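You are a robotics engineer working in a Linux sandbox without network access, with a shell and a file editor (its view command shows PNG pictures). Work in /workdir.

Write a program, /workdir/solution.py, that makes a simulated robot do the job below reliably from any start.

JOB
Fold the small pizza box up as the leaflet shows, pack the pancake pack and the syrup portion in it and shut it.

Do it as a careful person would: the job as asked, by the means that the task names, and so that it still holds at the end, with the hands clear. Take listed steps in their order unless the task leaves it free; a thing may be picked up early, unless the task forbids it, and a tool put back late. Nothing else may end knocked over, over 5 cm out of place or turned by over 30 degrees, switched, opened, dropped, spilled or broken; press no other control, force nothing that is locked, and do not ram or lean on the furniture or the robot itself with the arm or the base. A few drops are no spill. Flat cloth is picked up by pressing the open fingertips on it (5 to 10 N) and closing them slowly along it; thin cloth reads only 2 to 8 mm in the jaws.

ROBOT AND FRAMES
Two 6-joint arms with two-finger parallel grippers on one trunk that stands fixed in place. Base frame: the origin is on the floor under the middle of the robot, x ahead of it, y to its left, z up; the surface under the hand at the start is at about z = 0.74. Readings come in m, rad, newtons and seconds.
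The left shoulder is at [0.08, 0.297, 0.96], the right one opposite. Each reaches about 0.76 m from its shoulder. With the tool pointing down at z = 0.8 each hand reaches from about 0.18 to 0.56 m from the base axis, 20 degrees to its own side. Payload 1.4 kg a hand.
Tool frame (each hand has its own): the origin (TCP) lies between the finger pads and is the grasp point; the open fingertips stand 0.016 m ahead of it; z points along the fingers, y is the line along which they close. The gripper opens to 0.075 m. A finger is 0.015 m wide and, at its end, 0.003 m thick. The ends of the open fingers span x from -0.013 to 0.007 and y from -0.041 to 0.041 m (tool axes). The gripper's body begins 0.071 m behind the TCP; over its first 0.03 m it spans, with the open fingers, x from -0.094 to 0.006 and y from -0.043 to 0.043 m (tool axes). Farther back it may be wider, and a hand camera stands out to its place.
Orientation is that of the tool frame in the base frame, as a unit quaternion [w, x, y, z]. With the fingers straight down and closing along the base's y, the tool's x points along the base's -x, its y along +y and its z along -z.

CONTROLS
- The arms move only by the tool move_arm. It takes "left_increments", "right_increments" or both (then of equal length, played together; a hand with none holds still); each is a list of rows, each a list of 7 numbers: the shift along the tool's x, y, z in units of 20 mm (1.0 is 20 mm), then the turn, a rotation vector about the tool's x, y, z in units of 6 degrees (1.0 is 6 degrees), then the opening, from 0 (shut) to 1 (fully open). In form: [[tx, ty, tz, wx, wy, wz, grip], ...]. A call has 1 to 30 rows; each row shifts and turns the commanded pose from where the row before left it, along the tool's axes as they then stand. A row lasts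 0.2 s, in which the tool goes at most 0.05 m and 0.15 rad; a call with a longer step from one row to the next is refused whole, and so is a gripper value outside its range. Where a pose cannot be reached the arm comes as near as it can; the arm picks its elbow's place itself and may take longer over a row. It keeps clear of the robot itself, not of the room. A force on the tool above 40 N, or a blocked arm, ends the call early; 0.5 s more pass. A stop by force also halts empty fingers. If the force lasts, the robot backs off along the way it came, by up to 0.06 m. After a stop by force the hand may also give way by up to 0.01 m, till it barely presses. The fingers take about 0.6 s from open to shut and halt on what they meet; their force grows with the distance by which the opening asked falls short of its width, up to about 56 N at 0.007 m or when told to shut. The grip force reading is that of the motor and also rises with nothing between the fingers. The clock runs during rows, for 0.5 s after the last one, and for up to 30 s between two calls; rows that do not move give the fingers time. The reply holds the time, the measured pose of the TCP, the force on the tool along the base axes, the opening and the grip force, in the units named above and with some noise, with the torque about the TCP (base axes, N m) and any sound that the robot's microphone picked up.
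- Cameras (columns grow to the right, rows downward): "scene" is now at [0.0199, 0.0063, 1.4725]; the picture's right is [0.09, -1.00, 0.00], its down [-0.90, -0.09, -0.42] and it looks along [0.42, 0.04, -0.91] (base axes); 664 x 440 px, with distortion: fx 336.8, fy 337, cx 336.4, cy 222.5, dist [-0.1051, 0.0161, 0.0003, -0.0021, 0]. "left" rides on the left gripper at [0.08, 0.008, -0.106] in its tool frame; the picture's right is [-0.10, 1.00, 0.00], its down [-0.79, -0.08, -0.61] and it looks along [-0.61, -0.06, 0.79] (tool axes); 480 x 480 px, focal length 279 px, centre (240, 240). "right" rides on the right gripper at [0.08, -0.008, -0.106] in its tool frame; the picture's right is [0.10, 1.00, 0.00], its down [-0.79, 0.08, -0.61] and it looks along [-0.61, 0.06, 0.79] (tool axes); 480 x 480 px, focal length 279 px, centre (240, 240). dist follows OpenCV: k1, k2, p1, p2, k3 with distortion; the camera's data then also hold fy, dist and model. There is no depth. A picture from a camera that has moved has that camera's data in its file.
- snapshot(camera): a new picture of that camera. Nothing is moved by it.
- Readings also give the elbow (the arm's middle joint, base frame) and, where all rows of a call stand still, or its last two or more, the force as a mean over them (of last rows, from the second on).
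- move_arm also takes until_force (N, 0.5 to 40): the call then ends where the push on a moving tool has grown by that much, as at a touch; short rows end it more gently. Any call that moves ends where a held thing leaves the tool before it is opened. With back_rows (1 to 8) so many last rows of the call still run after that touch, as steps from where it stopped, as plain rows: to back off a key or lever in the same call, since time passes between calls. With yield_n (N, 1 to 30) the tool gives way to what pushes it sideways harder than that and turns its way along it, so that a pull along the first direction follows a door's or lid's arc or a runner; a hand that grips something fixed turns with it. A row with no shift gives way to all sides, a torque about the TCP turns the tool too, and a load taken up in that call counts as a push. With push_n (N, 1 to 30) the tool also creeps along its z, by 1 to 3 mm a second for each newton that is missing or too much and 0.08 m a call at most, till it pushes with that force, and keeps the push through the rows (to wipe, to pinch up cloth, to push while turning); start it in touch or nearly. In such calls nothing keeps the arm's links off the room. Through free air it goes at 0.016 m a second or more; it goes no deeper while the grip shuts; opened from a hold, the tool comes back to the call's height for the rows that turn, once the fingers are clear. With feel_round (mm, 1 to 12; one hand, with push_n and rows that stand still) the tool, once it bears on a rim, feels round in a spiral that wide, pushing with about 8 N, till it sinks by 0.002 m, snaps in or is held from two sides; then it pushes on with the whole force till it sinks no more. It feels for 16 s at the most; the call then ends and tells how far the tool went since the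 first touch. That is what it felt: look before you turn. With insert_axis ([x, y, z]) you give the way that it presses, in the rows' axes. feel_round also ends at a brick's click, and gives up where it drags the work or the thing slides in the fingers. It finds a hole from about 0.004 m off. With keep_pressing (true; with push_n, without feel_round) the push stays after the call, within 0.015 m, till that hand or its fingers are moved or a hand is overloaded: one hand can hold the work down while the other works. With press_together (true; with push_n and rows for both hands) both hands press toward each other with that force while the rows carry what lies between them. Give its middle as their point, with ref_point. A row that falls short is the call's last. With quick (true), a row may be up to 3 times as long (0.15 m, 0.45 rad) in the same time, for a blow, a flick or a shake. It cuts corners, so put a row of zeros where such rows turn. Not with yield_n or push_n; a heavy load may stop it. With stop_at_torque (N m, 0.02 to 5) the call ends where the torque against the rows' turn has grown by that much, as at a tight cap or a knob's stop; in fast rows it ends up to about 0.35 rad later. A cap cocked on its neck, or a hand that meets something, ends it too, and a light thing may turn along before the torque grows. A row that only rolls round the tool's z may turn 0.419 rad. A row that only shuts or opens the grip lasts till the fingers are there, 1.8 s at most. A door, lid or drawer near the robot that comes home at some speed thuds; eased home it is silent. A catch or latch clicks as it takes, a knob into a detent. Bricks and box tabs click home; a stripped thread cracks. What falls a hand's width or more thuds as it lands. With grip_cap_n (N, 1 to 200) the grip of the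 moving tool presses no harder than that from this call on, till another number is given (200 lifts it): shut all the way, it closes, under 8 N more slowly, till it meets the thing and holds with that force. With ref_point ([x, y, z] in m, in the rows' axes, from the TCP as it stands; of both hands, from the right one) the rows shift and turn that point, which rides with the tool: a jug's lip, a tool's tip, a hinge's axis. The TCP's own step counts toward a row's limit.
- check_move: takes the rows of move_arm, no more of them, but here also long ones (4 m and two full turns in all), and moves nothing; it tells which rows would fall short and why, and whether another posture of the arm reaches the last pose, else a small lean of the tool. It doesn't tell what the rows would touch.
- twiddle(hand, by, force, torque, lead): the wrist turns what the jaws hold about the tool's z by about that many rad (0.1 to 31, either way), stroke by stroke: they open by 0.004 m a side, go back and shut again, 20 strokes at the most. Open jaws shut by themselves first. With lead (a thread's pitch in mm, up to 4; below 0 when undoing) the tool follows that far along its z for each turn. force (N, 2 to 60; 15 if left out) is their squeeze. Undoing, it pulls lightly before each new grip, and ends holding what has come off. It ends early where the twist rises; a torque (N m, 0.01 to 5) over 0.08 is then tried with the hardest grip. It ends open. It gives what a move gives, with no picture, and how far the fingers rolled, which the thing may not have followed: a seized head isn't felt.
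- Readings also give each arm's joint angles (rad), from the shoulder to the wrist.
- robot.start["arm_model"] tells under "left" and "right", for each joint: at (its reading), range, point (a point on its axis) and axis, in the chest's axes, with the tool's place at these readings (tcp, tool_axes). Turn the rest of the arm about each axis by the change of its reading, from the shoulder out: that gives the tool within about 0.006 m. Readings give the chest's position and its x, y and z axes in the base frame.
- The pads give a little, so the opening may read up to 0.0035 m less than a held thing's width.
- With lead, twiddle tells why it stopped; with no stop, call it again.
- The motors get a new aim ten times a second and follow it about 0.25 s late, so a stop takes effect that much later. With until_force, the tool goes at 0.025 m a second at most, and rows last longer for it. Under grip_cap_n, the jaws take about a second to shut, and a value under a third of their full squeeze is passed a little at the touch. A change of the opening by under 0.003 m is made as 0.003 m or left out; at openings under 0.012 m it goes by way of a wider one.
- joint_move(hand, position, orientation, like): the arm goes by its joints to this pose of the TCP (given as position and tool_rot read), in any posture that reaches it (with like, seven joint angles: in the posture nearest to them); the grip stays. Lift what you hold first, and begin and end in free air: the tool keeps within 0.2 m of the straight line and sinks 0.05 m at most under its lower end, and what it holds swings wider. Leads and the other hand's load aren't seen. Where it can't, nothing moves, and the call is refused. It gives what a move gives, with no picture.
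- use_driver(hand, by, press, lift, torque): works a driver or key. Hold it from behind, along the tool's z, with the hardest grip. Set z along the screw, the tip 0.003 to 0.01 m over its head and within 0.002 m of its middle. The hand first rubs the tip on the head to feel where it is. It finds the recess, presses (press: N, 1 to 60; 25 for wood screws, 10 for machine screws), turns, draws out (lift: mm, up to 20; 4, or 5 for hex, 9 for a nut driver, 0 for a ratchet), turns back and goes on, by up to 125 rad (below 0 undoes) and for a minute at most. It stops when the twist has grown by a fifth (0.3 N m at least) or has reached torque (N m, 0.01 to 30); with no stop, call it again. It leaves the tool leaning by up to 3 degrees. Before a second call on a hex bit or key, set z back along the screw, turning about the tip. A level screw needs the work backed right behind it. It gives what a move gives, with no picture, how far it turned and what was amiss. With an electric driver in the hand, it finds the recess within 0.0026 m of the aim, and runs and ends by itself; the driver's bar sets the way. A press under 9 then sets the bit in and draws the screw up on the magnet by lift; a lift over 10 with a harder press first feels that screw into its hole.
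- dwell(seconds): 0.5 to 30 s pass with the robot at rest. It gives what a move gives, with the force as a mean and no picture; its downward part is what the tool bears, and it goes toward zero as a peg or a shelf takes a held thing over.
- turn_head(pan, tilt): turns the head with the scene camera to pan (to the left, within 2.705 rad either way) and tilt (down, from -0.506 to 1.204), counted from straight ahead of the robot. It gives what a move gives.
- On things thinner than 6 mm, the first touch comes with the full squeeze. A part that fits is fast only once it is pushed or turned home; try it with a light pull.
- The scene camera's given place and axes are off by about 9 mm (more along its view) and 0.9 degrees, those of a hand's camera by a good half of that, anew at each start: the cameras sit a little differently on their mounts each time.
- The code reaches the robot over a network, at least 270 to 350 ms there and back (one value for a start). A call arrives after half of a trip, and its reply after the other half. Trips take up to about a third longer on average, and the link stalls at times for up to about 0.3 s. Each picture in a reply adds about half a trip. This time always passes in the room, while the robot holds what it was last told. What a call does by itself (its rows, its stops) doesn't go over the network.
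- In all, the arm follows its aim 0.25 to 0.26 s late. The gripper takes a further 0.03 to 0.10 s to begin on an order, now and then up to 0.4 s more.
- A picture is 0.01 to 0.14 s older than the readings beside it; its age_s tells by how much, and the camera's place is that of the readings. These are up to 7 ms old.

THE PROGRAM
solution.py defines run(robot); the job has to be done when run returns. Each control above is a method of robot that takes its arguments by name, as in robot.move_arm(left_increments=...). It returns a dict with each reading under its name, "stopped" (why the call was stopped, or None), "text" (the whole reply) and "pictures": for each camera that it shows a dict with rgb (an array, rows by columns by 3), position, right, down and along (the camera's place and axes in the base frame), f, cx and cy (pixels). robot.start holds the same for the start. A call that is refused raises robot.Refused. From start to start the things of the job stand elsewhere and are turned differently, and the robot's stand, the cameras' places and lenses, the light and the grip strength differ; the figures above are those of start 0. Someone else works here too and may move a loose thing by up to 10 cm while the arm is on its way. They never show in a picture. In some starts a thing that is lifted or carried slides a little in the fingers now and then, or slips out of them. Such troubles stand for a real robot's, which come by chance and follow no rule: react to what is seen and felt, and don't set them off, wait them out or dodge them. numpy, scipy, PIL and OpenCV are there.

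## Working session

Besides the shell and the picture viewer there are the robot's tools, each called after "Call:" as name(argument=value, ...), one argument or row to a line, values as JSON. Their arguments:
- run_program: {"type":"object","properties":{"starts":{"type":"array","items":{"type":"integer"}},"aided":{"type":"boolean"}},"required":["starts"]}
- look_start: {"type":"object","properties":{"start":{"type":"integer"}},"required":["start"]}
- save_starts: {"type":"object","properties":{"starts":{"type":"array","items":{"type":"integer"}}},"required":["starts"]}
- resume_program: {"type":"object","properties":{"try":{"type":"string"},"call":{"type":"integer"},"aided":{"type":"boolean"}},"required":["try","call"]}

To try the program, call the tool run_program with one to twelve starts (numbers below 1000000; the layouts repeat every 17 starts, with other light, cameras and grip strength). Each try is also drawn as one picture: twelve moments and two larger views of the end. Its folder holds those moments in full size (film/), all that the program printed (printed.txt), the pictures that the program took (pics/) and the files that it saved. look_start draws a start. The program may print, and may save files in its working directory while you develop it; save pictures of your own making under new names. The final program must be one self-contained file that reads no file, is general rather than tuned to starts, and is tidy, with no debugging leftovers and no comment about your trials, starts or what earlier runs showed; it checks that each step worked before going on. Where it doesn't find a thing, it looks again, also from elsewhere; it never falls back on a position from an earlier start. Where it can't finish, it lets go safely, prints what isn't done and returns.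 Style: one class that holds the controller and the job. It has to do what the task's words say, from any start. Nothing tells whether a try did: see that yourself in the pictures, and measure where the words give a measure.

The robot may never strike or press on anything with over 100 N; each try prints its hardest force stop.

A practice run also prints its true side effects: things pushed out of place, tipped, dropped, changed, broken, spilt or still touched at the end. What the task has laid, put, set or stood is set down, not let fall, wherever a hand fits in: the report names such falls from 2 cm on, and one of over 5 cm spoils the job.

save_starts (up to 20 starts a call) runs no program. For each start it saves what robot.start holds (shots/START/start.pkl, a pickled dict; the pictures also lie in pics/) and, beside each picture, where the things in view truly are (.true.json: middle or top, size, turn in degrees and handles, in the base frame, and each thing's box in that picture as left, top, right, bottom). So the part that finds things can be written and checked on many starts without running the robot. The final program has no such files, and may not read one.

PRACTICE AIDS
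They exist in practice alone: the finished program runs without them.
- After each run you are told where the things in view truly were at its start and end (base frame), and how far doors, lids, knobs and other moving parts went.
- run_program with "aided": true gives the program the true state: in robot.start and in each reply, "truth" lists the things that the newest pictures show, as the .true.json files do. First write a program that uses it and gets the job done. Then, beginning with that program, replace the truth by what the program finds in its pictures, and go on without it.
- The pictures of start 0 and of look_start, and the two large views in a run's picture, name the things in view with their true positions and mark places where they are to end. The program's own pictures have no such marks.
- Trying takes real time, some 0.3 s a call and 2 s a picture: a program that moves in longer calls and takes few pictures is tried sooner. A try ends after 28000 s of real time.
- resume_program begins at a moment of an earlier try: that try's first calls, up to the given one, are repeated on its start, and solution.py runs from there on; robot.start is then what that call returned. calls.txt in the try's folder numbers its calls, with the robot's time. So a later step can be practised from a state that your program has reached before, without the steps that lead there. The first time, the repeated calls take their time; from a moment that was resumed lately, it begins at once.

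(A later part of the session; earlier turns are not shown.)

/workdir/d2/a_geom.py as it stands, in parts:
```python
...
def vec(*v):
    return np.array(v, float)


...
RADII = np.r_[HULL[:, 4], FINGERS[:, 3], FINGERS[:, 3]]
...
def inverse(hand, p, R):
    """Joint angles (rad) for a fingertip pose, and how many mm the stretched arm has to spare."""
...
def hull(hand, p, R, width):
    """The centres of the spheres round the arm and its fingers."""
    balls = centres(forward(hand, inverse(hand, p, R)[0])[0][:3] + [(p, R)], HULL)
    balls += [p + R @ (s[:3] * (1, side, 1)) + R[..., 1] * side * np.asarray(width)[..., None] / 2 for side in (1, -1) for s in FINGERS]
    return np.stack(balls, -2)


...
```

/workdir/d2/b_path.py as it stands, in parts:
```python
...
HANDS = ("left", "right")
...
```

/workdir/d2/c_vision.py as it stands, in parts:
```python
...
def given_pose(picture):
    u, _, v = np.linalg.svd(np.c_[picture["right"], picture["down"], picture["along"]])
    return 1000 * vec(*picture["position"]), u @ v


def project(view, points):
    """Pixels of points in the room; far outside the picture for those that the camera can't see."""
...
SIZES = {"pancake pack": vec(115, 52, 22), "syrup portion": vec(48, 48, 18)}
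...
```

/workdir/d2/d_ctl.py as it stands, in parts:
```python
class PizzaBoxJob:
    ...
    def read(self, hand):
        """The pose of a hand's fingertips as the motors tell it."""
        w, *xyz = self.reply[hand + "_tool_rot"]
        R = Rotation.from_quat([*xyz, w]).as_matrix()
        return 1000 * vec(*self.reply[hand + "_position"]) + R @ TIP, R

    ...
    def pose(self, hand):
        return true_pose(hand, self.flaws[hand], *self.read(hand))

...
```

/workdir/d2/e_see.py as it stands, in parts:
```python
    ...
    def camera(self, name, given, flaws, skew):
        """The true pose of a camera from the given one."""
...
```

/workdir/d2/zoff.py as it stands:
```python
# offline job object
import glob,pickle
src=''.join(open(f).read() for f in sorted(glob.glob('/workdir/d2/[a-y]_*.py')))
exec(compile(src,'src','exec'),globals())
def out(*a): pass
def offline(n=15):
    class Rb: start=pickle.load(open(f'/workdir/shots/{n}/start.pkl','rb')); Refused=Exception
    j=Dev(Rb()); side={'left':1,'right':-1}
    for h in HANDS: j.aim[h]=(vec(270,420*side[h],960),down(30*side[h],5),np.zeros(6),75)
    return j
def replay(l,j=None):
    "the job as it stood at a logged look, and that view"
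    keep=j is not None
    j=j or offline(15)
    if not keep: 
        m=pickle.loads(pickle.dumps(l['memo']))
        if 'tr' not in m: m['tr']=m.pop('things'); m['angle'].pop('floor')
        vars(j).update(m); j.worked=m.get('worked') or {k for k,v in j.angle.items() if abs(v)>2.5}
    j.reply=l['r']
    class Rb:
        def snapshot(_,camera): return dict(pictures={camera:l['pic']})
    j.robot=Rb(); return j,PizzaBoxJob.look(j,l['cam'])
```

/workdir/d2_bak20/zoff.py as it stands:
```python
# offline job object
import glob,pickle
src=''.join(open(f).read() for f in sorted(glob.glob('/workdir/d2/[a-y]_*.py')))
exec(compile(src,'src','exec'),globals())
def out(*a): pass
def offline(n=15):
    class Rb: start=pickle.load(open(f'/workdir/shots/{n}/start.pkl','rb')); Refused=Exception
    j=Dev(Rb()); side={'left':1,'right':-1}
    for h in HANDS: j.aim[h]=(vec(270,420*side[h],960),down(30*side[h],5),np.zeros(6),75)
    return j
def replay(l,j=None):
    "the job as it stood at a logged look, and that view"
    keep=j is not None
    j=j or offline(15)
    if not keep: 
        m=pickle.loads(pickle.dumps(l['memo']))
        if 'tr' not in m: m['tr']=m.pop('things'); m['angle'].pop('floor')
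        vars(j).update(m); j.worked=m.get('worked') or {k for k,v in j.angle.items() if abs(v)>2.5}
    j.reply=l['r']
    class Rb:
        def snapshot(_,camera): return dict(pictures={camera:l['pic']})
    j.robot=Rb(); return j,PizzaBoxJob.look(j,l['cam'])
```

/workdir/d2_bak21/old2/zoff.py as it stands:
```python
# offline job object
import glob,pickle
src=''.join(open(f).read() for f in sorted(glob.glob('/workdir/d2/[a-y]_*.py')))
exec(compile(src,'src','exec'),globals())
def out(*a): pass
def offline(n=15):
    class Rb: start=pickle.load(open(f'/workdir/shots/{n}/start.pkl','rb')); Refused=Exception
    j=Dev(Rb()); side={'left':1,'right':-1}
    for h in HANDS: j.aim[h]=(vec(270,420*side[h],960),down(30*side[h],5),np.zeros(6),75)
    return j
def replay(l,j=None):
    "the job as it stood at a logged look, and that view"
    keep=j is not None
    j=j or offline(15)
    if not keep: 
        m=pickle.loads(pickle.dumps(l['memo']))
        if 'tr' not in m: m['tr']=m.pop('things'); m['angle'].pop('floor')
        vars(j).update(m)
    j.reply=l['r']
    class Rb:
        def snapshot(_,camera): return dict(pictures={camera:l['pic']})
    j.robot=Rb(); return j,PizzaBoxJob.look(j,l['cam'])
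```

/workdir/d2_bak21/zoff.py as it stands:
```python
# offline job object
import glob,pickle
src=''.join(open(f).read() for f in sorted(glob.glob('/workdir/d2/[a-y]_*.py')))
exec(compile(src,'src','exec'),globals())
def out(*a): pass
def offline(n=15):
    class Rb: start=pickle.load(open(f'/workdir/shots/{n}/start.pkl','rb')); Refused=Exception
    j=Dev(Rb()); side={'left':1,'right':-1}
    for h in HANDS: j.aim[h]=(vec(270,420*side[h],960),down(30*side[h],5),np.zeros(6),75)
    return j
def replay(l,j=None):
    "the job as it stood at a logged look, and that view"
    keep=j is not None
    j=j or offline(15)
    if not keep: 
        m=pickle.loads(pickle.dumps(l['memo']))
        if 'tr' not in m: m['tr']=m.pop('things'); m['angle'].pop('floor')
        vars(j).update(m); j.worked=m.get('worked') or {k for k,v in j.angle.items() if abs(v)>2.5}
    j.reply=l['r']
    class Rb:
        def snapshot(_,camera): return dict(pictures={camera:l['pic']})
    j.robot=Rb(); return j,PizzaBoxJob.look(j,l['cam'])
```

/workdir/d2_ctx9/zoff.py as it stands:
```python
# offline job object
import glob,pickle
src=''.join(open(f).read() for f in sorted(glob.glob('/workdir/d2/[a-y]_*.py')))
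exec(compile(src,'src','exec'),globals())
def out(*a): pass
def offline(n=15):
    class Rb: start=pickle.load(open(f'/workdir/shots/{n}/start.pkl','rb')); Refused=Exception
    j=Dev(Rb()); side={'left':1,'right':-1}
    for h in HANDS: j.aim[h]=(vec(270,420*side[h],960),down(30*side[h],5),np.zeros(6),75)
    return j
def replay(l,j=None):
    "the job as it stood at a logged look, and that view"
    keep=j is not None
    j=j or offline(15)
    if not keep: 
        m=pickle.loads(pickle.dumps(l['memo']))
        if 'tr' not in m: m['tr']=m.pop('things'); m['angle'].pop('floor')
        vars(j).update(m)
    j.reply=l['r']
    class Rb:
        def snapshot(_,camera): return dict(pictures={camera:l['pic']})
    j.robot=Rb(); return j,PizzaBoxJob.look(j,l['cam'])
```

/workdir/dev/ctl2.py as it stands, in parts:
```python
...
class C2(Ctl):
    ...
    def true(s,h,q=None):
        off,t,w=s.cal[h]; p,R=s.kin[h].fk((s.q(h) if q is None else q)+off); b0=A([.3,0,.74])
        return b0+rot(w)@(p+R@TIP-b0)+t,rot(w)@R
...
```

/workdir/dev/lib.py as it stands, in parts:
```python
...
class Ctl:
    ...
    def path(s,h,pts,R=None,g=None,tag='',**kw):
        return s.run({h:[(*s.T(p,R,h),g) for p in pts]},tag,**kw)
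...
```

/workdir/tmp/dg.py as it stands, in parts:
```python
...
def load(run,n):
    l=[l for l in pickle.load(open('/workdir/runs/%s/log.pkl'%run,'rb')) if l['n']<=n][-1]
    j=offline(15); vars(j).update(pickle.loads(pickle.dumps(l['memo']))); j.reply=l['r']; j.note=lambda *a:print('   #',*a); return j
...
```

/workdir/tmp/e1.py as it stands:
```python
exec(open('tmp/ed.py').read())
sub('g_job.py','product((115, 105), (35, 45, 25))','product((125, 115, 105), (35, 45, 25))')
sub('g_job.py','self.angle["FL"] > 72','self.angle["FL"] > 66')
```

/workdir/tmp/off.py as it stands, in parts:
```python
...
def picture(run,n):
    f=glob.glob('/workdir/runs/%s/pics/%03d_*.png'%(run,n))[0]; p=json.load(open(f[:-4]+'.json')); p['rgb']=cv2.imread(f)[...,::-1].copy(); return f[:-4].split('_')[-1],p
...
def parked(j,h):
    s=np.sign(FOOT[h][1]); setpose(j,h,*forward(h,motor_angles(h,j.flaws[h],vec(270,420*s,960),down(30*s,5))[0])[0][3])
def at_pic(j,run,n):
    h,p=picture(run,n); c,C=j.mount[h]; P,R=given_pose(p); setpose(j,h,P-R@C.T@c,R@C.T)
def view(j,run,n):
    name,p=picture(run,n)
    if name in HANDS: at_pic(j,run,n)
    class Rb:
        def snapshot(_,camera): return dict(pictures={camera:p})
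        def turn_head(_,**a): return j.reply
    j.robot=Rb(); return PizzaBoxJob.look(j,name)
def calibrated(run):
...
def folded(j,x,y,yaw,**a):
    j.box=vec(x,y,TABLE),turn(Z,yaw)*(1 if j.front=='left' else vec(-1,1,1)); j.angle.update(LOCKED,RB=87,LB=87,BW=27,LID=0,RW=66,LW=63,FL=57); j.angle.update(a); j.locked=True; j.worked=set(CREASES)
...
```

```bash
cd /workdir && ls shots/116 shots/116/* | head -30; cat shots/116/pics/*scene.true.json | head -80; cat d2/y_dev.py; cat d2/x.sh d2/b.sh d2/e1.py d2/e2.py d2/e4.py d2/e5.py
```

```text
shots/116/start.pkl

shots/116:
pics
start.pkl

shots/116/pics:
000_left.json
000_left.png
000_left.true.json
000_right.json
000_right.png
000_right.true.json
000_scene.json
000_scene.png
000_scene.true.json
{"time_s": 0.0, "things": [{"name": "small pizza box", "centre": [0.474, 0.093, 0.741], "size": [0.163, 0.173, 0.003], "yaw": 173.0, "tilt": 0, "foot_top_z": [0.74, 0.743], "box": [270, 165, 342, 223]}, {"name": "pancake pack", "centre": [0.472, 0.487, 0.751], "size": [0.115, 0.052, 0.022], "yaw": -125.0, "tilt": 0, "foot_top_z": [0.74, 0.762], "box": [153, 175, 184, 208]}, {"name": "small pizza box inside", "top": [0.474, 0.091, 0.743], "size": [0.136, 0.136], "yaw": 173.0}, {"name": "syrup portion", "centre": [0.507, -0.298, 0.749], "size": [0.048, 0.048, 0.018], "yaw": 35.0, "tilt": 0, "foot_top_z": [0.74, 0.758], "box": [436, 174, 453, 191]}, {"name": "small pizza box right front ear", "centre": [0.382, 0.218, 0.741], "handles": [[0.389, 0.24, 0.741]], "moves": "turns", "axis": [0.99, -0.13, 0.0], "pivot": [0.378, 0.189, 0.741], "now": -0.0, "shut_open": [90.0, 0.0], "box": [247, 213, 271, 230]}, {"name": "small pizza box right side", "centre": [0.368, 0.106, 0.741], "moves": "turns", "axis": [0.13, 0.99, 0.0], "pivot": [0.393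, 0.103, 0.741], "now": -0.0, "shut_open": [90.0, 0.0], "box": [267, 214, 332, 239]}, {"name": "small pizza box front wall", "centre": [0.488, 0.204, 0.741], "moves": "turns", "axis": [0.99, -0.13, 0.0], "pivot": [0.485, 0.179, 0.741], "now": -0.0, "shut_open": [90.0, 0.0], "box": [252, 163, 284, 215]}, {"name": "small pizza box wall top", "centre": [0.492, 0.233, 0.741], "moves": "turns", "axis": [0.99, -0.13, 0.0], "pivot": [0.491, 0.229, 0.741], "now": -0.0, "shut_open": [90.0, 0.0], "box": [251, 164, 267, 211]}, {"name": "small pizza box inner wall", "centre": [0.496, 0.261, 0.741], "handles": [[0.498, 0.278, 0.741]], "moves": "turns", "axis": [0.99, -0.13, 0.0], "pivot": [0.492, 0.236, 0.741], "now": -0.0, "shut_open": [90.0, 0.0], "box": [234, 164, 265, 211]}, {"name": "small pizza box right back ear", "centre": [0.354, -0.004, 0.741], "handles": [[0.355, -0.027, 0.741]], "moves": "turns", "axis": [-0.99, 0.13, 0.0], "pivot": [0.357, 0.024, 0.741], "now": 0.0, "shut_open": [90.0, 0.0], "box": [330, 223, 354, 240]}, {"name": "small pizza box lid flap", "centre": [0.433, -0.226, 0.741], "handles": [[0.431, -0.24, 0.741]], "moves": "turns", "axis": [-0.99, 0.13, 0.0], "pivot": [0.436, -0.205, 0.741], "now": 0.0, "shut_open": [90.0, 0.0], "box": [414, 184, 430, 229]}, {"name": "small pizza box left front ear", "centre": [0.594, 0.191, 0.741], "handles": [[0.587, 0.215, 0.741]], "moves": "turns", "axis": [0.99, -0.13, 0.0], "pivot": [0.591, 0.162, 0.741], "now": -0.0, "shut_open": [90.0, 0.0], "box": [266, 152, 289, 165]}, {"name": "small pizza box back wall", "centre": [0.46, -0.019, 0.741], "moves": "turns", "axis": [-0.99, 0.13, 0.0], "pivot": [0.463, 0.007, 0.741], "now": -0.0, "shut_open": [90.0, 0.0], "box": [333, 172, 360, 224]}, {"name": "small pizza box left side",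 "centre": [0.58, 0.079, 0.741], "moves": "turns", "axis": [-0.13, -0.99, 0.0], "pivot": [0.555, 0.082, 0.741], "now": -0.0, "shut_open": [90.0, 0.0], "box": [285, 153, 343, 172]}, {"name": "small pizza box right lid wing", "centre": [0.35, -0.116, 0.741], "handles": [[0.333, -0.125, 0.741]], "moves": "turns", "axis": [0.13, 0.99, 0.0], "pivot": [0.37, -0.115, 0.741], "now": 0.0, "shut_open": [90.0, 0.0], "box": [355, 223, 411, 245]}, {"name": "small pizza box lid", "centre": [0.446, -0.125, 0.741], "moves": "turns", "axis": [-0.99, 0.13, 0.0], "pivot": [0.457, -0.044, 0.741], "now": 0.0, "shut_open": [90.0, 0.0], "box": [353, 176, 416, 231]}]}
import pickle,time
np.set_printoptions(precision=0,suppress=True,linewidth=200)
SHORT={'right side':'RS','left side':'LS','right front ear':'RF','left front ear':'LF','right back ear':'RB','left back ear':'LB','front wall':'FW','wall top':'WT','inner wall':'IW','back wall':'BW','lid':'LID','right lid wing':'RW','left lid wing':'LW','lid flap':'FL'}
def out(*a): open('out.txt','a').write(' '.join(map(str,a)).replace('. ',' ').replace('.]',']').replace('np.float64','').replace('np.int64','')+'\n')
def I(v): return '['+' '.join(str(int(round(x))) for x in v)+']'
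QUIET=True
CAMS=('scene','left','right')
class Dev(PizzaBoxJob):
    def __init__(s,robot):
        s.logs=[]; s.T={k:0 for k in SHORT.values()}; s.tr={}; s.ncall=0; s.fresh=set(); s.front,s.back=HANDS
        class Rb:
            start=robot.start if len(robot.start.get('pictures',()))==3 else pickle.load(open('/workdir/shots/15/start.pkl','rb')); Refused=robot.Refused
            def __getattr__(_,k):
                def f(**a):
                    r=getattr(robot,k)(**a); s.ncall+=1; s.absorb(r); s.last=r; return r
                return f
        s.absorb(robot.start)
        PizzaBoxJob.__init__(s,Rb())
    def absorb(s,r):
        s.fresh=set()
        for t in r.get('truth') or []:
            n=t['name'].replace('small pizza box ',''); s.tr[n]=t; s.fresh.add(SHORT.get(n,n))
            if n in SHORT: s.T[SHORT[n]]=t['now']
    def trueangles(s):
        sw={'RS':'LS','RF':'LF','RB':'LB','RW':'LW'}; sw.update({v:k for k,v in sw.items()})
        return dict(s.T) if s.front=='left' else {sw.get(k,k):v for k,v in s.T.items()}
    def truebox(s):
        t=s.tr['small pizza box']; return vec(t['centre'][0]*1000,t['centre'][1]*1000,TABLE),turn(Z,t['yaw'])*(1 if s.front=='left' else vec(-1,1,1))
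    def memo(s): return pickle.loads(pickle.dumps({k:v for k,v in vars(s).items() if k not in('robot','logs','reply','last') and not callable(v)}))
    def look(s,name):
        v=PizzaBoxJob.look(s,name)
        s.logs.append(dict(cam=name,n=s.ncall,pic=s.last['pictures'][name],r={k:x for k,x in s.reply.items() if k not in('pictures','truth','arm_model','text')},memo=s.memo()))
        return v
    def calibrate(s,views):
        PizzaBoxJob.calibrate(s,views)
        if not s.tr: return
        c,C=s.truebox(); Q=s.box[1]@C.T; s.gauge=(s.box[0]-Q@c,Q); out('gauge',I(s.box[0]-c),'chi2 %.1f'%(s.debug**2).mean(),len(views))
    def mapped(s,p,R): return s.gauge[0]+s.gauge[1]@p,s.gauge[1]@R
    def truething(s,n): t=s.tr[n]; return s.mapped(vec(t['centre'][0]*1000,t['centre'][1]*1000,TABLE),turn(Z,t['yaw']))
    def see(s,least=.62,**guess):
        s.angle.update(guess); s.worked.update(guess); s.guess=guess; k=len(s.logs); was=s.box[0]
        try: views=PizzaBoxJob.see(s,least,**guess)
        except Mishap: out('   see[%d]'%s.ncall,s.state(),'sh%.2f'%s.share,'ERR lost'); raise
        fr=set().union(*[l['memo']['fresh'] for l in s.logs[k:]]); s.logs.append(dict(n=s.ncall,memo=s.memo(),r=s.logs[-1]['r'],seen=1)); bad=''
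        if s.tr:
            if s.front!='left': fr={ {'R':'L','L':'R'}[k[0]]+k[1] if k in('RS','LS','RF','LF','RB','LB','RW','LW') else k for k in fr}
            box=s.mapped(*s.truebox()); A=s.trueangles(); d=(s.box[0]-box[0])@box[1]; Q=box[1].T@s.box[1]; dy=np.degrees(np.arctan2(Q[1,0],Q[0,0]))
            e={k:s.angle[k]-A[k] for k in A if k in fr}
            if 'IW' in e: e['IW']+=s.angle['WT']-A['WT']
            e.pop('WT',0); bad=' '.join('%s%+d'%kv for kv in e.items() if abs(kv[1])>5)
            if 'small pizza box' in fr and (np.abs(d).max()>3 or abs(dy)>1.2): bad+=' d%s y%.1f'%(I(d[:2]),dy)
            for n in s.things:
                d=np.linalg.norm(s.things[n][0]-s.truething(n)[0])
                if n in fr and d>12: bad+=' %s%d'%(n[:3],d)
        if np.linalg.norm(was-s.box[0])>12: bad+=' MOVED%d'%np.linalg.norm(was-s.box[0])
        if guess or bad or s.share<.8: out('   see[%d]'%s.ncall,s.state() if s.tr else ' '.join('%s%.0f'%(k,v) for k,v in s.angle.items() if abs(v)>3),'sh%.2f'%s.share,'ERR '+bad if bad else '')
        return views
    def spot(s,name,view,pose,reach,in_box=False):
        r=PizzaBoxJob.spot(s,name,view,pose,reach,in_box)
        if reach!=130: s.spots=getattr(s,'spots',[])+['%s%s%.2f'%(view['name'][0],'B' if in_box else 'T',r[0])]
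        return r
    def find(s,name,views):
        s.spots=[]; PizzaBoxJob.find(s,name,views); p=s.goods()[name][0]
        out('  # inbox' if name in s.packed else '  # found',name[:3],I((p-s.box[0])@s.box[1]),' '.join(s.spots),'err%d'%np.linalg.norm(p-s.truething(name)[0]) if name in s.tr and hasattr(s,'gauge') else '')
    def state(s):
        t=s.tr.get('small pizza box')
        if not t: return ''
        return 'box%s y%.0f%s '%(I(s.truebox()[0][:2]),t['yaw'],' t%s z%s'%(t['tilt'],t['centre'][2]) if t['tilt'] else '')+' '.join('%s%.0f'%(k,v) for k,v in s.trueangles().items() if abs(v)>1.9)
    def note(s,*a): out('  #',*a)
    def audit(s,rows):
        m=s.margins(rows); bad={('%s %s'%(k[0][0],k[1]) if k!='arms' else k):int(v) for k,v in m.items() if v<5}
        if bad: out('  tight',bad)
    def show(s,rows,tag,halted):
        r=s.reply; s.logs.append(dict(tag=tag,n=s.ncall,memo=s.memo(),r={k:v for k,v in r.items() if k not in('pictures','truth','text')}))
        if tag in('','travel') and not halted and 'heard' not in r: return
        o='%s[%d]'%(tag,s.ncall); c,B=s.box
        for h in rows:
            p,R=s.pose(h); o+=' %s%s e%s F%s'%(h[0],I((p-c)@B),I((p-s.aim[h][0])@B),I(-vec(*r[h+'_ft_force'])@B))
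            if s.width(h)>.5: o+=' w%.0f/%.0f'%(s.width(h),r[h+'_finger_force'])
            e=np.degrees(logm(R@s.aim[h][1].T))@B
            if abs(e).max()>2.5: o+=' r'+I(e)
        ex=[(k[:25],str(r[k])[:70]) for k in r if k not in s.robot.start and not any(w in k for w in('allow','mean','so far','truth','stopped'))]
        out(o,'|',s.state(),ex or '',(r['stopped'] or '')[:70])
    def resume(s,run,n):
        import glob
        l=[l for l in pickle.load(open(sorted(glob.glob('/workdir/runs/%s*/log.pkl'%run),key=len)[0],'rb')) if l['n']<=n][-1]
        vars(s).update(l['memo']); s.worked=l['memo'].get('worked') or {k for k,v in s.angle.items() if abs(v)>2.5}; s.calibrated=True; s.locked=bool(s.locked); s.shut=False; s.angle={k:float(v) for k,v in s.angle.items()}; s.inset=l['memo'].get('inset',19); s.nip=l['memo'].get('nip',0); s.clicks=getattr(s,'clicks',0); s.wanted=getattr(s,'wanted',None); s.ncall=n; s.reply=l['r']
    def save(s): pickle.dump(s.logs,open('log.pkl','wb'))
def run(robot):
    j=Dev(robot); t=time.time()
    try: experiment(j)
    except Unfinished as e: out('UNFINISHED',e)
    except Exception: import traceback; out(''.join(traceback.format_exc().splitlines(True)[-9:]))
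    finally: out('END robot %.0f s, real %.0f s, cpu %.0f s, calls %d'%(j.reply['time_s'],time.time()-t,time.process_time(),j.ncall)); j.save()
    if QUIET:
        try: j.show=j.audit=j.note=lambda *a:0; j.let_go(); robot.turn_head(pan=2.5,tilt=-.4)
        except Exception: pass
#!/bin/bash
# x.sh eN run call from : build an experiment that resumes there
cd /workdir; cat d2/[a-y]_*.py d2/$1.py > solution.py; echo "RES=('$2',$3); FROM=${4:-0}; PRE=dict($5)" >> solution.py; python3 -c "import ast;ast.parse(open('solution.py').read())"
#!/bin/bash
cd /workdir; cat d2/[a-y]_*.py d2/$1.py > solution.py; python3 -c "import ast;ast.parse(open('solution.py').read())"
def experiment(j):
    j.let_go()
    for s in j.steps(): j.attempt(*s)
def experiment(j):
    j.resume(*RES); j.angle.update(PRE); j.let_go(); j.take_stock()
    for s in j.steps()[FROM:]: j.attempt(*s)
def experiment(j):
    j.resume(*RES)
    j.place(([j.seating()], j.tray_hold()))
    clicked = j.seat_tabs()
    j.free_tray(); j.note('clicked',clicked)
    j.angle.update(LOCKED if clicked else FRONT_SHAPES[2])
    j.see(**{name: j.angle[name] for name in ("FW", "RB", "LB")})
    j.locked = j.angle["FW"] > 80
    if j.locked:
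        j.angle.update(LOCKED)
        for s in j.steps()[FROM:]: j.attempt(*s)
def experiment(j):
    j.resume(*RES); j.let_go(); j.take_stock()
    if j.wings_in():
        j.lift_again(20)
    for _ in range(1):
        try: j.close(); break
        except Mishap as m: j.note('MISHAP',m); j.let_go(); j.take_stock()
```

```bash
cd /workdir && python3 - <<'E'
import json,numpy as np
for s in range(17):
    t={x['name']:x for x in json.load(open(f'shots/{s}/pics/000_scene.true.json'))['things']}
    o='%2d'%s
    for n in ('pancake pack','syrup portion'):
        if n not in t: o+=' --'; continue
        c=np.array(t[n]['centre'][:2])*1000; f=np.array([60,300*np.sign(c[1])]); d=c-f
        o+='  %s %s r%d rel%d'%(n[:3],c.round(),np.linalg.norm(d),(t[n]['yaw']-np.degrees(np.arctan2(d[1],d[0]))+90)%180-90)
    print(o)
E
ls runs | tail -15; cat runs/140_start116/printed.txt; for s in 105 115; do cat runs/140_start$s/printed.txt; done; sed -n 400,425p runs/140_start116/calls.txt | cut -c1-200
```

```text
 0  pan [305. 461.] r293 rel23  syr [ 256. -355.] r203 rel-33
 1  pan [425. 231.] r371 rel-23  syr [ 314. -401.] r273 rel68
 2  pan [481. 466.] r452 rel44  syr [ 405. -284.] r345 rel41
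 3  pan [475. 456.] r443 rel-38  syr [ 409. -278.] r349 rel74
 4  pan [368. 398.] r323 rel-55  syr [ 554. -381.] r500 rel-33
 5  pan [358. 383.] r309 rel-50  syr [ 565. -322.] r505 rel83
 6  pan [412. 475.] r393 rel-54  syr [ 363. -302.] r303 rel-19
 7  pan [457. 484.] r437 rel51  syr [ 323. -257.] r266 rel75
 8  pan [466. 273.] r406 rel3  syr [ 527. -366.] r471 rel39
 9  pan [577. 355.] r519 rel22  syr [ 444. -308.] r384 rel-25
10  pan [477. 473.] r451 rel17  syr [ 381. -210.] r333 rel-19
11  pan [491. 346.] r433 rel-36  syr [ 427. -378.] r375 rel28
12  pan [467. 325.] r407 rel64  syr [ 289. -322.] r230 rel-45
13  pan [473. 426.] r431 rel15  syr [ 408. -344.] r350 rel22
14  pan [472. 487.] r452 rel30  syr [ 507. -298.] r447 rel34
15  pan [451. 386.] r400 rel63  syr [ 339. -407.] r298 rel-28
16  pan [557. 365.] r501 rel-11  syr [ 565. -329.] r505 rel-45
139_start62
139_start66
139_start67
140_start102
140_start103
140_start105
140_start107
140_start108
140_start110
140_start113
140_start114
140_start115
140_start116
140_start117
140_start118
While packing the pancake pack: the pancake pack is not in the jaws.
While packing the pancake pack: the pancake pack is not in the jaws.
While packing the pancake pack: there is no room.
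While packing the pancake pack: there is no room.
While packing the pancake pack: there is no room.
Stopped: packing the pancake pack failed again and again. Not done: packing the pancake pack, packing the syrup portion, shutting the lid.
While packing the syrup portion: the syrup portion is not in the jaws.
The box is folded, packed and shut.
While packing the pancake pack: the pancake pack is not in the jaws.
The box is folded, packed and shut.
400 1017.7 s move_arm
401 1018.0 s snapshot
402 1018.5 s snapshot
403 1025.1 s move_arm
404 1028.9 s move_arm
405 1029.2 s snapshot
406 1029.7 s snapshot
407 1034.9 s move_arm
408 1042.0 s move_arm
409 1042.3 s snapshot
410 1042.8 s snapshot
411 1051.2 s move_arm
412 1053.9 s move_arm
413 1054.2 s snapshot
414 1054.8 s snapshot
415 1059.1 s move_arm
416 1062.6 s move_arm
417 1062.9 s snapshot
418 1063.5 s snapshot
419 1069.1 s move_arm
420 1069.4 s snapshot
421 1070.1 s snapshot
422 1079.7 s move_arm
423 1082.5 s move_arm
424 1082.8 s snapshot
425 1087.6 s move_arm
```

```bash
cd /workdir && sed -n 73,162p d2/f_plan.py
```

```text
    def drags(self):
        """The holds with which the box can be slid: on the tray's front, on a raised side, or else on the flat card."""
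        if self.tray:
            return [self.tray_hold()]
        above = lambda least: [name for name in ("RS", "LS") if self.angle[name] > least]
        names = above(55) or above(15)
        drags = [Way(hand, lambda name, *how: side_grip(name, self.angle[name], *how), [(name, y * end, lean * end)])
                 for name in names for hand, end in ((self.back, 1), (self.front, -1)) for y, lean in ((10, 15), (40, 28))]
        pins = [Way(hand, lambda *how: [pin(*how, 6, 60), UNPIN], [(vec(x, 30 * end, 3), down(-90 * end + swing, 15))])
                for hand, end in ((self.back, 1), (self.front, -1)) for x in (0, -45) for swing in (-40 * end, 0)]
        roomy = lambda ways, least: [way for way in ways if self.choose(way)[0] > least]
        return roomy(drags, 2) or roomy(drags, -5) or roomy(pins, -5)

    def better_place(self, jobs, enough):
        """A drag, and the places and turns through which it takes the box to more room; None if there is none.

        Each job is some work and a hold, and room for any one of them will do.
        """
        (origin, axes), here = self.box, max(self.room_for(*job)[0] for job in jobs)
        if self.tray:
            here = min(here, self.card_room(origin[None], axes[None])[0] + 5)
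        drags = here < enough and self.drags()
        if not drags:
            return None
        turns = 0 if isinstance(drags[0].options[0][0], np.ndarray) else 10
        grid = np.array(product(range(-13, 14), range(-12, 13), range(-turns, turns + 1)))
        origins, frames = origin + grid * (20, 25, 0), turn(Z, 8 * grid[:, 2]) @ axes
        aside = lambda p: np.abs(p * mirroring(axes) - (410, 70, TABLE))
        central = (aside(origins) < np.maximum((135, 160, 1), aside(origin) + 1)).all(1)
        crosswise = frames[:, 0, 0] < max(-0.68, axes[0, 0] + 0.01)
        near = central & crosswise | (np.abs(grid) < 2).all(1)
        grid, origins, frames = grid[near], origins[near], frames[near]
        card, start = self.card_room(origins, frames), np.abs(grid).sum(1).argmin()
        a, b = cKDTree(grid).query_pairs(1.8, output_type="ndarray").T
        costs, before = [], []
        for drag in drags:
            p, R, _, width = self.rows(drag.hand, drag.make(*drag.options[0])[0], ROOM)[-1]
            reach = self.room_at(Way(drag.hand, lambda: [[step(p, R, width=width)]], [()]), origins, frames)
            toll = 0.45 + np.maximum(12 - card, 0) / 3 + np.maximum(14 - reach, 0) / 3
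            graph = coo_matrix((np.linalg.norm(grid[a] - grid[b], axis=1) * (toll[a] + toll[b]) / 2, (a, b)), (len(grid),) * 2)
            for found, part in zip((costs, before), dijkstra(graph, False, start, True)):
                found.append(part)
        cost, best = np.min(costs, 0), (here + 2, None)
        for work, hold in jobs:
            room = np.minimum(card + 5, 30)
            for way in work + [hold] * bool(hold):
                left = room - cost > max(best[0], -40)
                room[~left] = -np.inf
                room[left] = np.minimum(room[left], self.room_at(way, origins[left], frames[left]))
            for _ in range(24):
                i = (room - cost).argmax()
                if min(room[i], 20) - cost[i] > best[0]:
                    self.box = origins[i], frames[i]
                    best = max(best, (min(room[i], self.room_for(work, hold)[0], 20) - cost[i], i), key=lambda pair: pair[0])
                    room[np.abs(grid - grid[i]).max(1) < 2] = -np.inf
        self.box, route = (origin, axes), [best[1]]
        if best[1] is None:
            return None
        self.note("place", round(here), "->", round(best[0] + cost[best[1]]), "cost", round(cost[best[1]]), grid[best[1]])
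        which = np.argmin(costs, 0)[best[1]]
        while route[-1] != start:
            route.append(before[which][route[-1]])
        return drags[which], origins[route[::-1]], 8 * grid[route[::-1], 2]

    def place(self, *jobs):
        """Slides the box over the table till there is room for one of these jobs."""
        for enough in (12, 4, 0, -5):
            found = self.better_place(jobs, enough)
            if not found:
                return
            drag, origins, spins = found
            hand, release = drag.hand, []
            self.park(self.other(hand))
            if not self.tray:
                grip, release = self.approach(drag)
                self.move(hand, grip, tag="drag")
            (origin, axes), (p, R, wrench, width) = self.box, self.aim[hand]
            p = vec(*p[:2], max(p[2], self.pose(hand)[0][2] - 3))
            if np.linalg.norm(origin - origins[0]) < 15 and self.width(hand) > 0.8:
                stops = np.c_[origins, spins]
                stops = np.concatenate([np.linspace(a, b, 4)[1:] for a, b in zip(stops, stops[1:])] + [stops[-1:]] * 2)
                force = min(-3, wrench[2]) * (Z - 0.45 * unit(origins[-1] - origins[-2]))
                rows = [(goal + Q @ (p - origin), Q @ R, np.r_[force, 0 * Z], width) for goal, Q in zip(stops[:, :3], turn(Z, stops[:, 3]))]
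                self.box = origins[-1], turn(Z, spins[-1]) @ axes
                if not self.play({hand: rows}, TRAY_GRIP if self.tray else 200, "slide"):
                    raise Mishap("the box is stuck")
            if release:
                self.move(hand, release)
            name = drag.options[0][0]
            self.see(**{name: max(35, self.angle[name])} if isinstance(name, str) else {})
```

```bash
cd /workdir && ls runs/140_start116/ runs/140_start116/pics | tail -60 | tr '\n' ' '; python3 - <<'E'
exec(open('/workdir/tmp/off.py').read())
run='140_start116'; j=calibrated(run)
import glob
for f in sorted(glob.glob('runs/140_start116/pics/4*_left.json'))[:14]:
    n=int(os.path.basename(f)[:3]); at_pic(j,run,n); p,R=j.read('left'); q,sp=inverse('left',p,R); print(n,I(p),I(j.pose('left')[0]),I(np.degrees(q)),round(float(sp),1),json.load(open(f)).get('age_s'))
E
```

```text
421_scene.json 421_scene.png 422_left.json 422_left.png 425_scene.json 425_scene.png 426_right.json 426_right.png 429_scene.json 429_scene.png 430_left.json 430_left.png 433_scene.json 433_scene.png 434_right.json 434_right.png 437_scene.json 437_scene.png 438_left.json 438_left.png 441_scene.json 441_scene.png 442_left.json 442_left.png 444_scene.json 444_scene.png 445_left.json 445_left.png 448_scene.json 448_scene.png 450_scene.json 450_scene.png 451_scene.json 451_scene.png 453_scene.json 453_scene.png 454_left.json 454_left.png 457_scene.json 457_scene.png 458_right.json 458_right.png 461_scene.json 461_scene.png 462_left.json 462_left.png 465_scene.json 465_scene.png 466_right.json 466_right.png 468_scene.json 468_scene.png 469_scene.json 469_scene.png 470_scene.json 470_scene.png 471_scene.json 471_scene.png 472_scene.json 472_scene.png 402 [371 161 768] [378 154 771] [-24 30 23 30 4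 -19] 180.0 0.027
407 [375 184 767] [383 178 771] [-20 29 25 27 4 -15] 188.7 0.043
413 [468 476 817] [474 489 817] [24 51 -26 63 5 -30] 48.5 0.047
422 [355 106 835] [360 95 836] [-33 29 8 50 -1 -1] 132.0 0.044
430 [362 96 835] [366 84 836] [-32 31 4 56 8 -59] 120.5 0.034
438 [400 363 832] [408 371 833] [11 28 9 49 0 -3] 137.4 0.029
442 [414 362 834] [422 368 835] [12 31 5 56 9 -61] 124.2 0.028
445 [474 558 804] [478 574 802] [33 77 -73 86 5 -31] 0.2 0.021
454 [354 106 835] [359 95 836] [-33 29 8 49 -1 -1] 133.4 0.05
462 [362 95 836] [366 83 836] [-32 31 3 57 8 -59] 119.5 0.025
```

```bash
cd /workdir && python3 - <<'E'
exec(open('/workdir/tmp/off.py').read())
run='140_start116'; j=calibrated(run); folded(j,370,95,174)
at_pic(j,run,445); parked(j,'right')
v=view(j,run,444); im=v['rgb'][...,::-1].copy() if 'rgb' in v else picture(run,444)[1]['rgb'][...,::-1].copy()
im=cv2.resize(im,None,fx=3,fy=3)
p,R=j.pose('left'); b=hull('left',p,R,75)
for c,r in zip(b,RADII):
    u=project(v,c[None])[0]; d=((c-v['p'])@v['R'])[2]; cv2.circle(im,tuple((u*3).astype(int).tolist()),int(3*r*v['f']/d),(0,255,0),1)
w=cv2.resize(picture(run,445)[1]['rgb'][...,::-1],(800,800))
cv2.imwrite('tmp/o116.png',np.hstack([im[250:1050,100:1000],w]))
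E
```

```text
(no output)
```

View /workdir/tmp/o116.png

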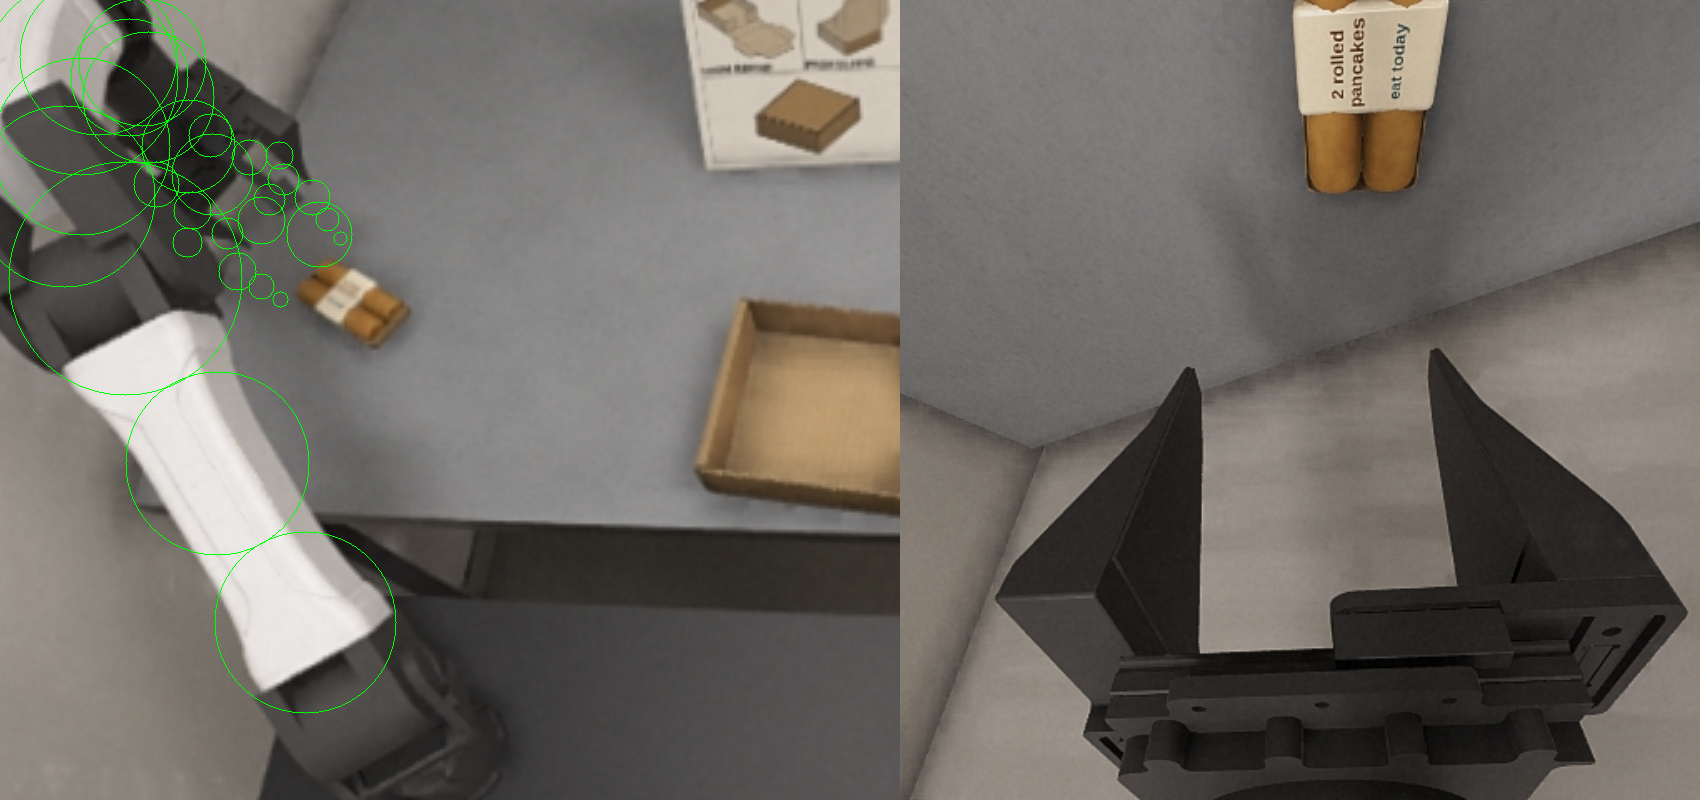

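```bash
cd /workdir && cat d2/zoff.py; python3 - <<'E'
exec(open('/workdir/tmp/off.py').read())
for s in list(range(17))+[105,115,116]:
    j=offline(s); st=pickle.load(open(f'shots/{s}/start.pkl','rb'))
    for h in HANDS:
        pic=st['pictures'][h]; v=dict(pic,name=h,given=given_pose(pic)); v['p'],v['R']=j.camera(h,v['given'],j.flaws,j.skew)
        q=np.degrees(inverse(h,*j.read(h))[0])
        for t in json.load(open(f'shots/{s}/pics/000_{h}.true.json'))['things']:
            b=t.get('box')
            if t['name'] in SIZES and b and min(b)>2 and max(b)<477:
                u=project(v,1000*vec(*t['centre'])[None])[0]; print(s,h,I(q),t['name'][:3],I(u-vec(b[0]+b[2],b[1]+b[3])/2))
print({k:v for k,v in st['arm_model']['left'].items()})
E
```

```text
# offline job object
import glob,pickle
src=''.join(open(f).read() for f in sorted(glob.glob('/workdir/d2/[a-y]_*.py')))
exec(compile(src,'src','exec'),globals())
def out(*a): pass
def offline(n=15):
    class Rb: start=pickle.load(open(f'/workdir/shots/{n}/start.pkl','rb')); Refused=Exception
    j=Dev(Rb()); side={'left':1,'right':-1}
    for h in HANDS: j.aim[h]=(vec(270,420*side[h],960),down(30*side[h],5),np.zeros(6),75)
    return j
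def replay(l,j=None):
    "the job as it stood at a logged look, and that view"
    keep=j is not None
    j=j or offline(15)
    if not keep: 
        m=pickle.loads(pickle.dumps(l['memo']))
        if 'tr' not in m: m['tr']=m.pop('things'); m['angle'].pop('floor')
        vars(j).update(m); j.worked=m.get('worked') or {k for k,v in j.angle.items() if abs(v)>2.5}
    j.reply=l['r']
    class Rb:
        def snapshot(_,camera): return dict(pictures={camera:l['pic']})
    j.robot=Rb(); return j,PizzaBoxJob.look(j,l['cam'])
0 left [-8 3 1 86 0 -8] pan [-2 2]
1 left [-36 25 -9 75 0 -36] pan [-20 19]
2 left [-13 9 11 70 0 -13] pan [2 -4]
2 right [-25 25 -10 74 -1 -24] syr [-8 -6]
3 left [42 24 -8 74 1 42] pan [0 5]
3 right [34 21 -4 73 0 34] syr [19 20]
4 right [-28 5 9 76 0 -28] syr [-6 -7]
6 right [35 22 -6 73 0 35] syr [-6 -2]
7 left [-11 6 6 78 1 -11] pan [8 6]
7 right [46 21 -3 73 0 46] syr [-5 -7]
8 left [32 5 4 80 1 32] pan [21 17]
9 left [39 4 5 81 1 39] pan [2 7]
9 right [33 20 -9 80 0 33] pan [30 -3]
9 right [33 20 -9 80 0 33] syr [20 18]
10 left [53 22 -6 73 1 53] pan [-23 -14]
10 right [47 24 -8 74 0 47] syr [11 12]
11 left [-21 20 -3 73 0 -21] pan [4 12]
11 right [19 17 1 72 0 19] syr [-14 2]
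12 left [37 5 16 69 1 37] pan [-21 -13]
13 left [46 24 -8 74 1 46] pan [-21 -15]
13 right [-24 7 15 69 -1 -24] syr [-6 -5]
14 right [-24 6 11 73 -1 -24] syr [-4 3]
15 left [39 5 -1 85 0 39] pan [-7 5]
15 right [-28 5 11 74 -1 -27] syr [-30 14]
16 left [37 24 -8 74 1 37] pan [-21 -11]
105 left [42 24 -8 74 1 42] pan [-7 1]
105 right [33 20 -2 72 0 34] syr [18 21]
115 left [44 5 6 80 0 44] pan [-6 -8]
115 right [-24 5 11 74 -1 -23] syr [-8 -2]
116 right [-26 25 -9 74 -1 -26] syr [-4 8]
{'at': [0.21171, 0.13718, 0.0, 1.78093, 1.22243, 1.56504, 0.21136], 'range': [[-2.58309, 3.01942], [-1.53589, 2.05949], [0.0, 0.0], [0.03491, 3.05433], [-1.53589, 1.53589], [0.03491, 3.10669], [-2.05949, 2.05949]], 'point': [[0.06, 0.3, -0.0409], [0.0795, 0.2958, 0.0], [0.0795, 0.2958, 0.0], [0.1149, 0.2882, 0.2615], [0.36, 0.2355, 0.2345], [0.3987, 0.2272, 0.1606], [0.3601, 0.2353, 0.1252]], 'axis': [[0.0, 0.0, -1.0], [0.2102, 0.9777, 0.0], [0.0, 0.0, 0.0], [0.2102, 0.9777, 0.0], [0.2102, 0.9777, 0.0], [0.9777, -0.2102, 0.001], [0.0003, 0.0058, 1.0]], 'slides': [False, False, False, False, False, False, False], 'tcp': [0.3161, 0.2345, -0.0058], 'tool_axes': [[-1.0, 0.0005, 0.0003], [0.0005, 1.0, -0.0058], [-0.0003, -0.0058, -1.0]]}
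```

```bash
cd /workdir && ls runs/140_start116/pics/41*png runs/140_start116/pics/409*png runs/140_start116/pics/42[01]*png; python3 - <<'E'
import cv2,glob,numpy as np
fs=[f for f in sorted(glob.glob('runs/140_start116/pics/4*.png')) if 410<=int(f.split('/')[-1][:3])<=418]
ims=[]
for f in fs:
    im=cv2.imread(f); im=cv2.resize(im,(int(im.shape[1]*440/im.shape[0]),440)); cv2.putText(im,f.split('/')[-1],(5,20),0,.7,(0,255,255),2)
    pad=np.zeros((440,664,3),np.uint8); pad[:,:im.shape[1]]=im; ims.append(pad)
while len(ims)%3: ims.append(ims[0]*0)
cv2.imwrite('tmp/o116.png',np.vstack([np.hstack(ims[i:i+3]) for i in range(0,len(ims),3)]))
E
```

```text
runs/140_start116/pics/410_scene.png
runs/140_start116/pics/412_scene.png
runs/140_start116/pics/413_left.png
runs/140_start116/pics/416_scene.png
runs/140_start116/pics/418_scene.png
runs/140_start116/pics/419_scene.png
runs/140_start116/pics/421_scene.pngls: cannot access 'runs/140_start116/pics/409*png': No such file or directory
```

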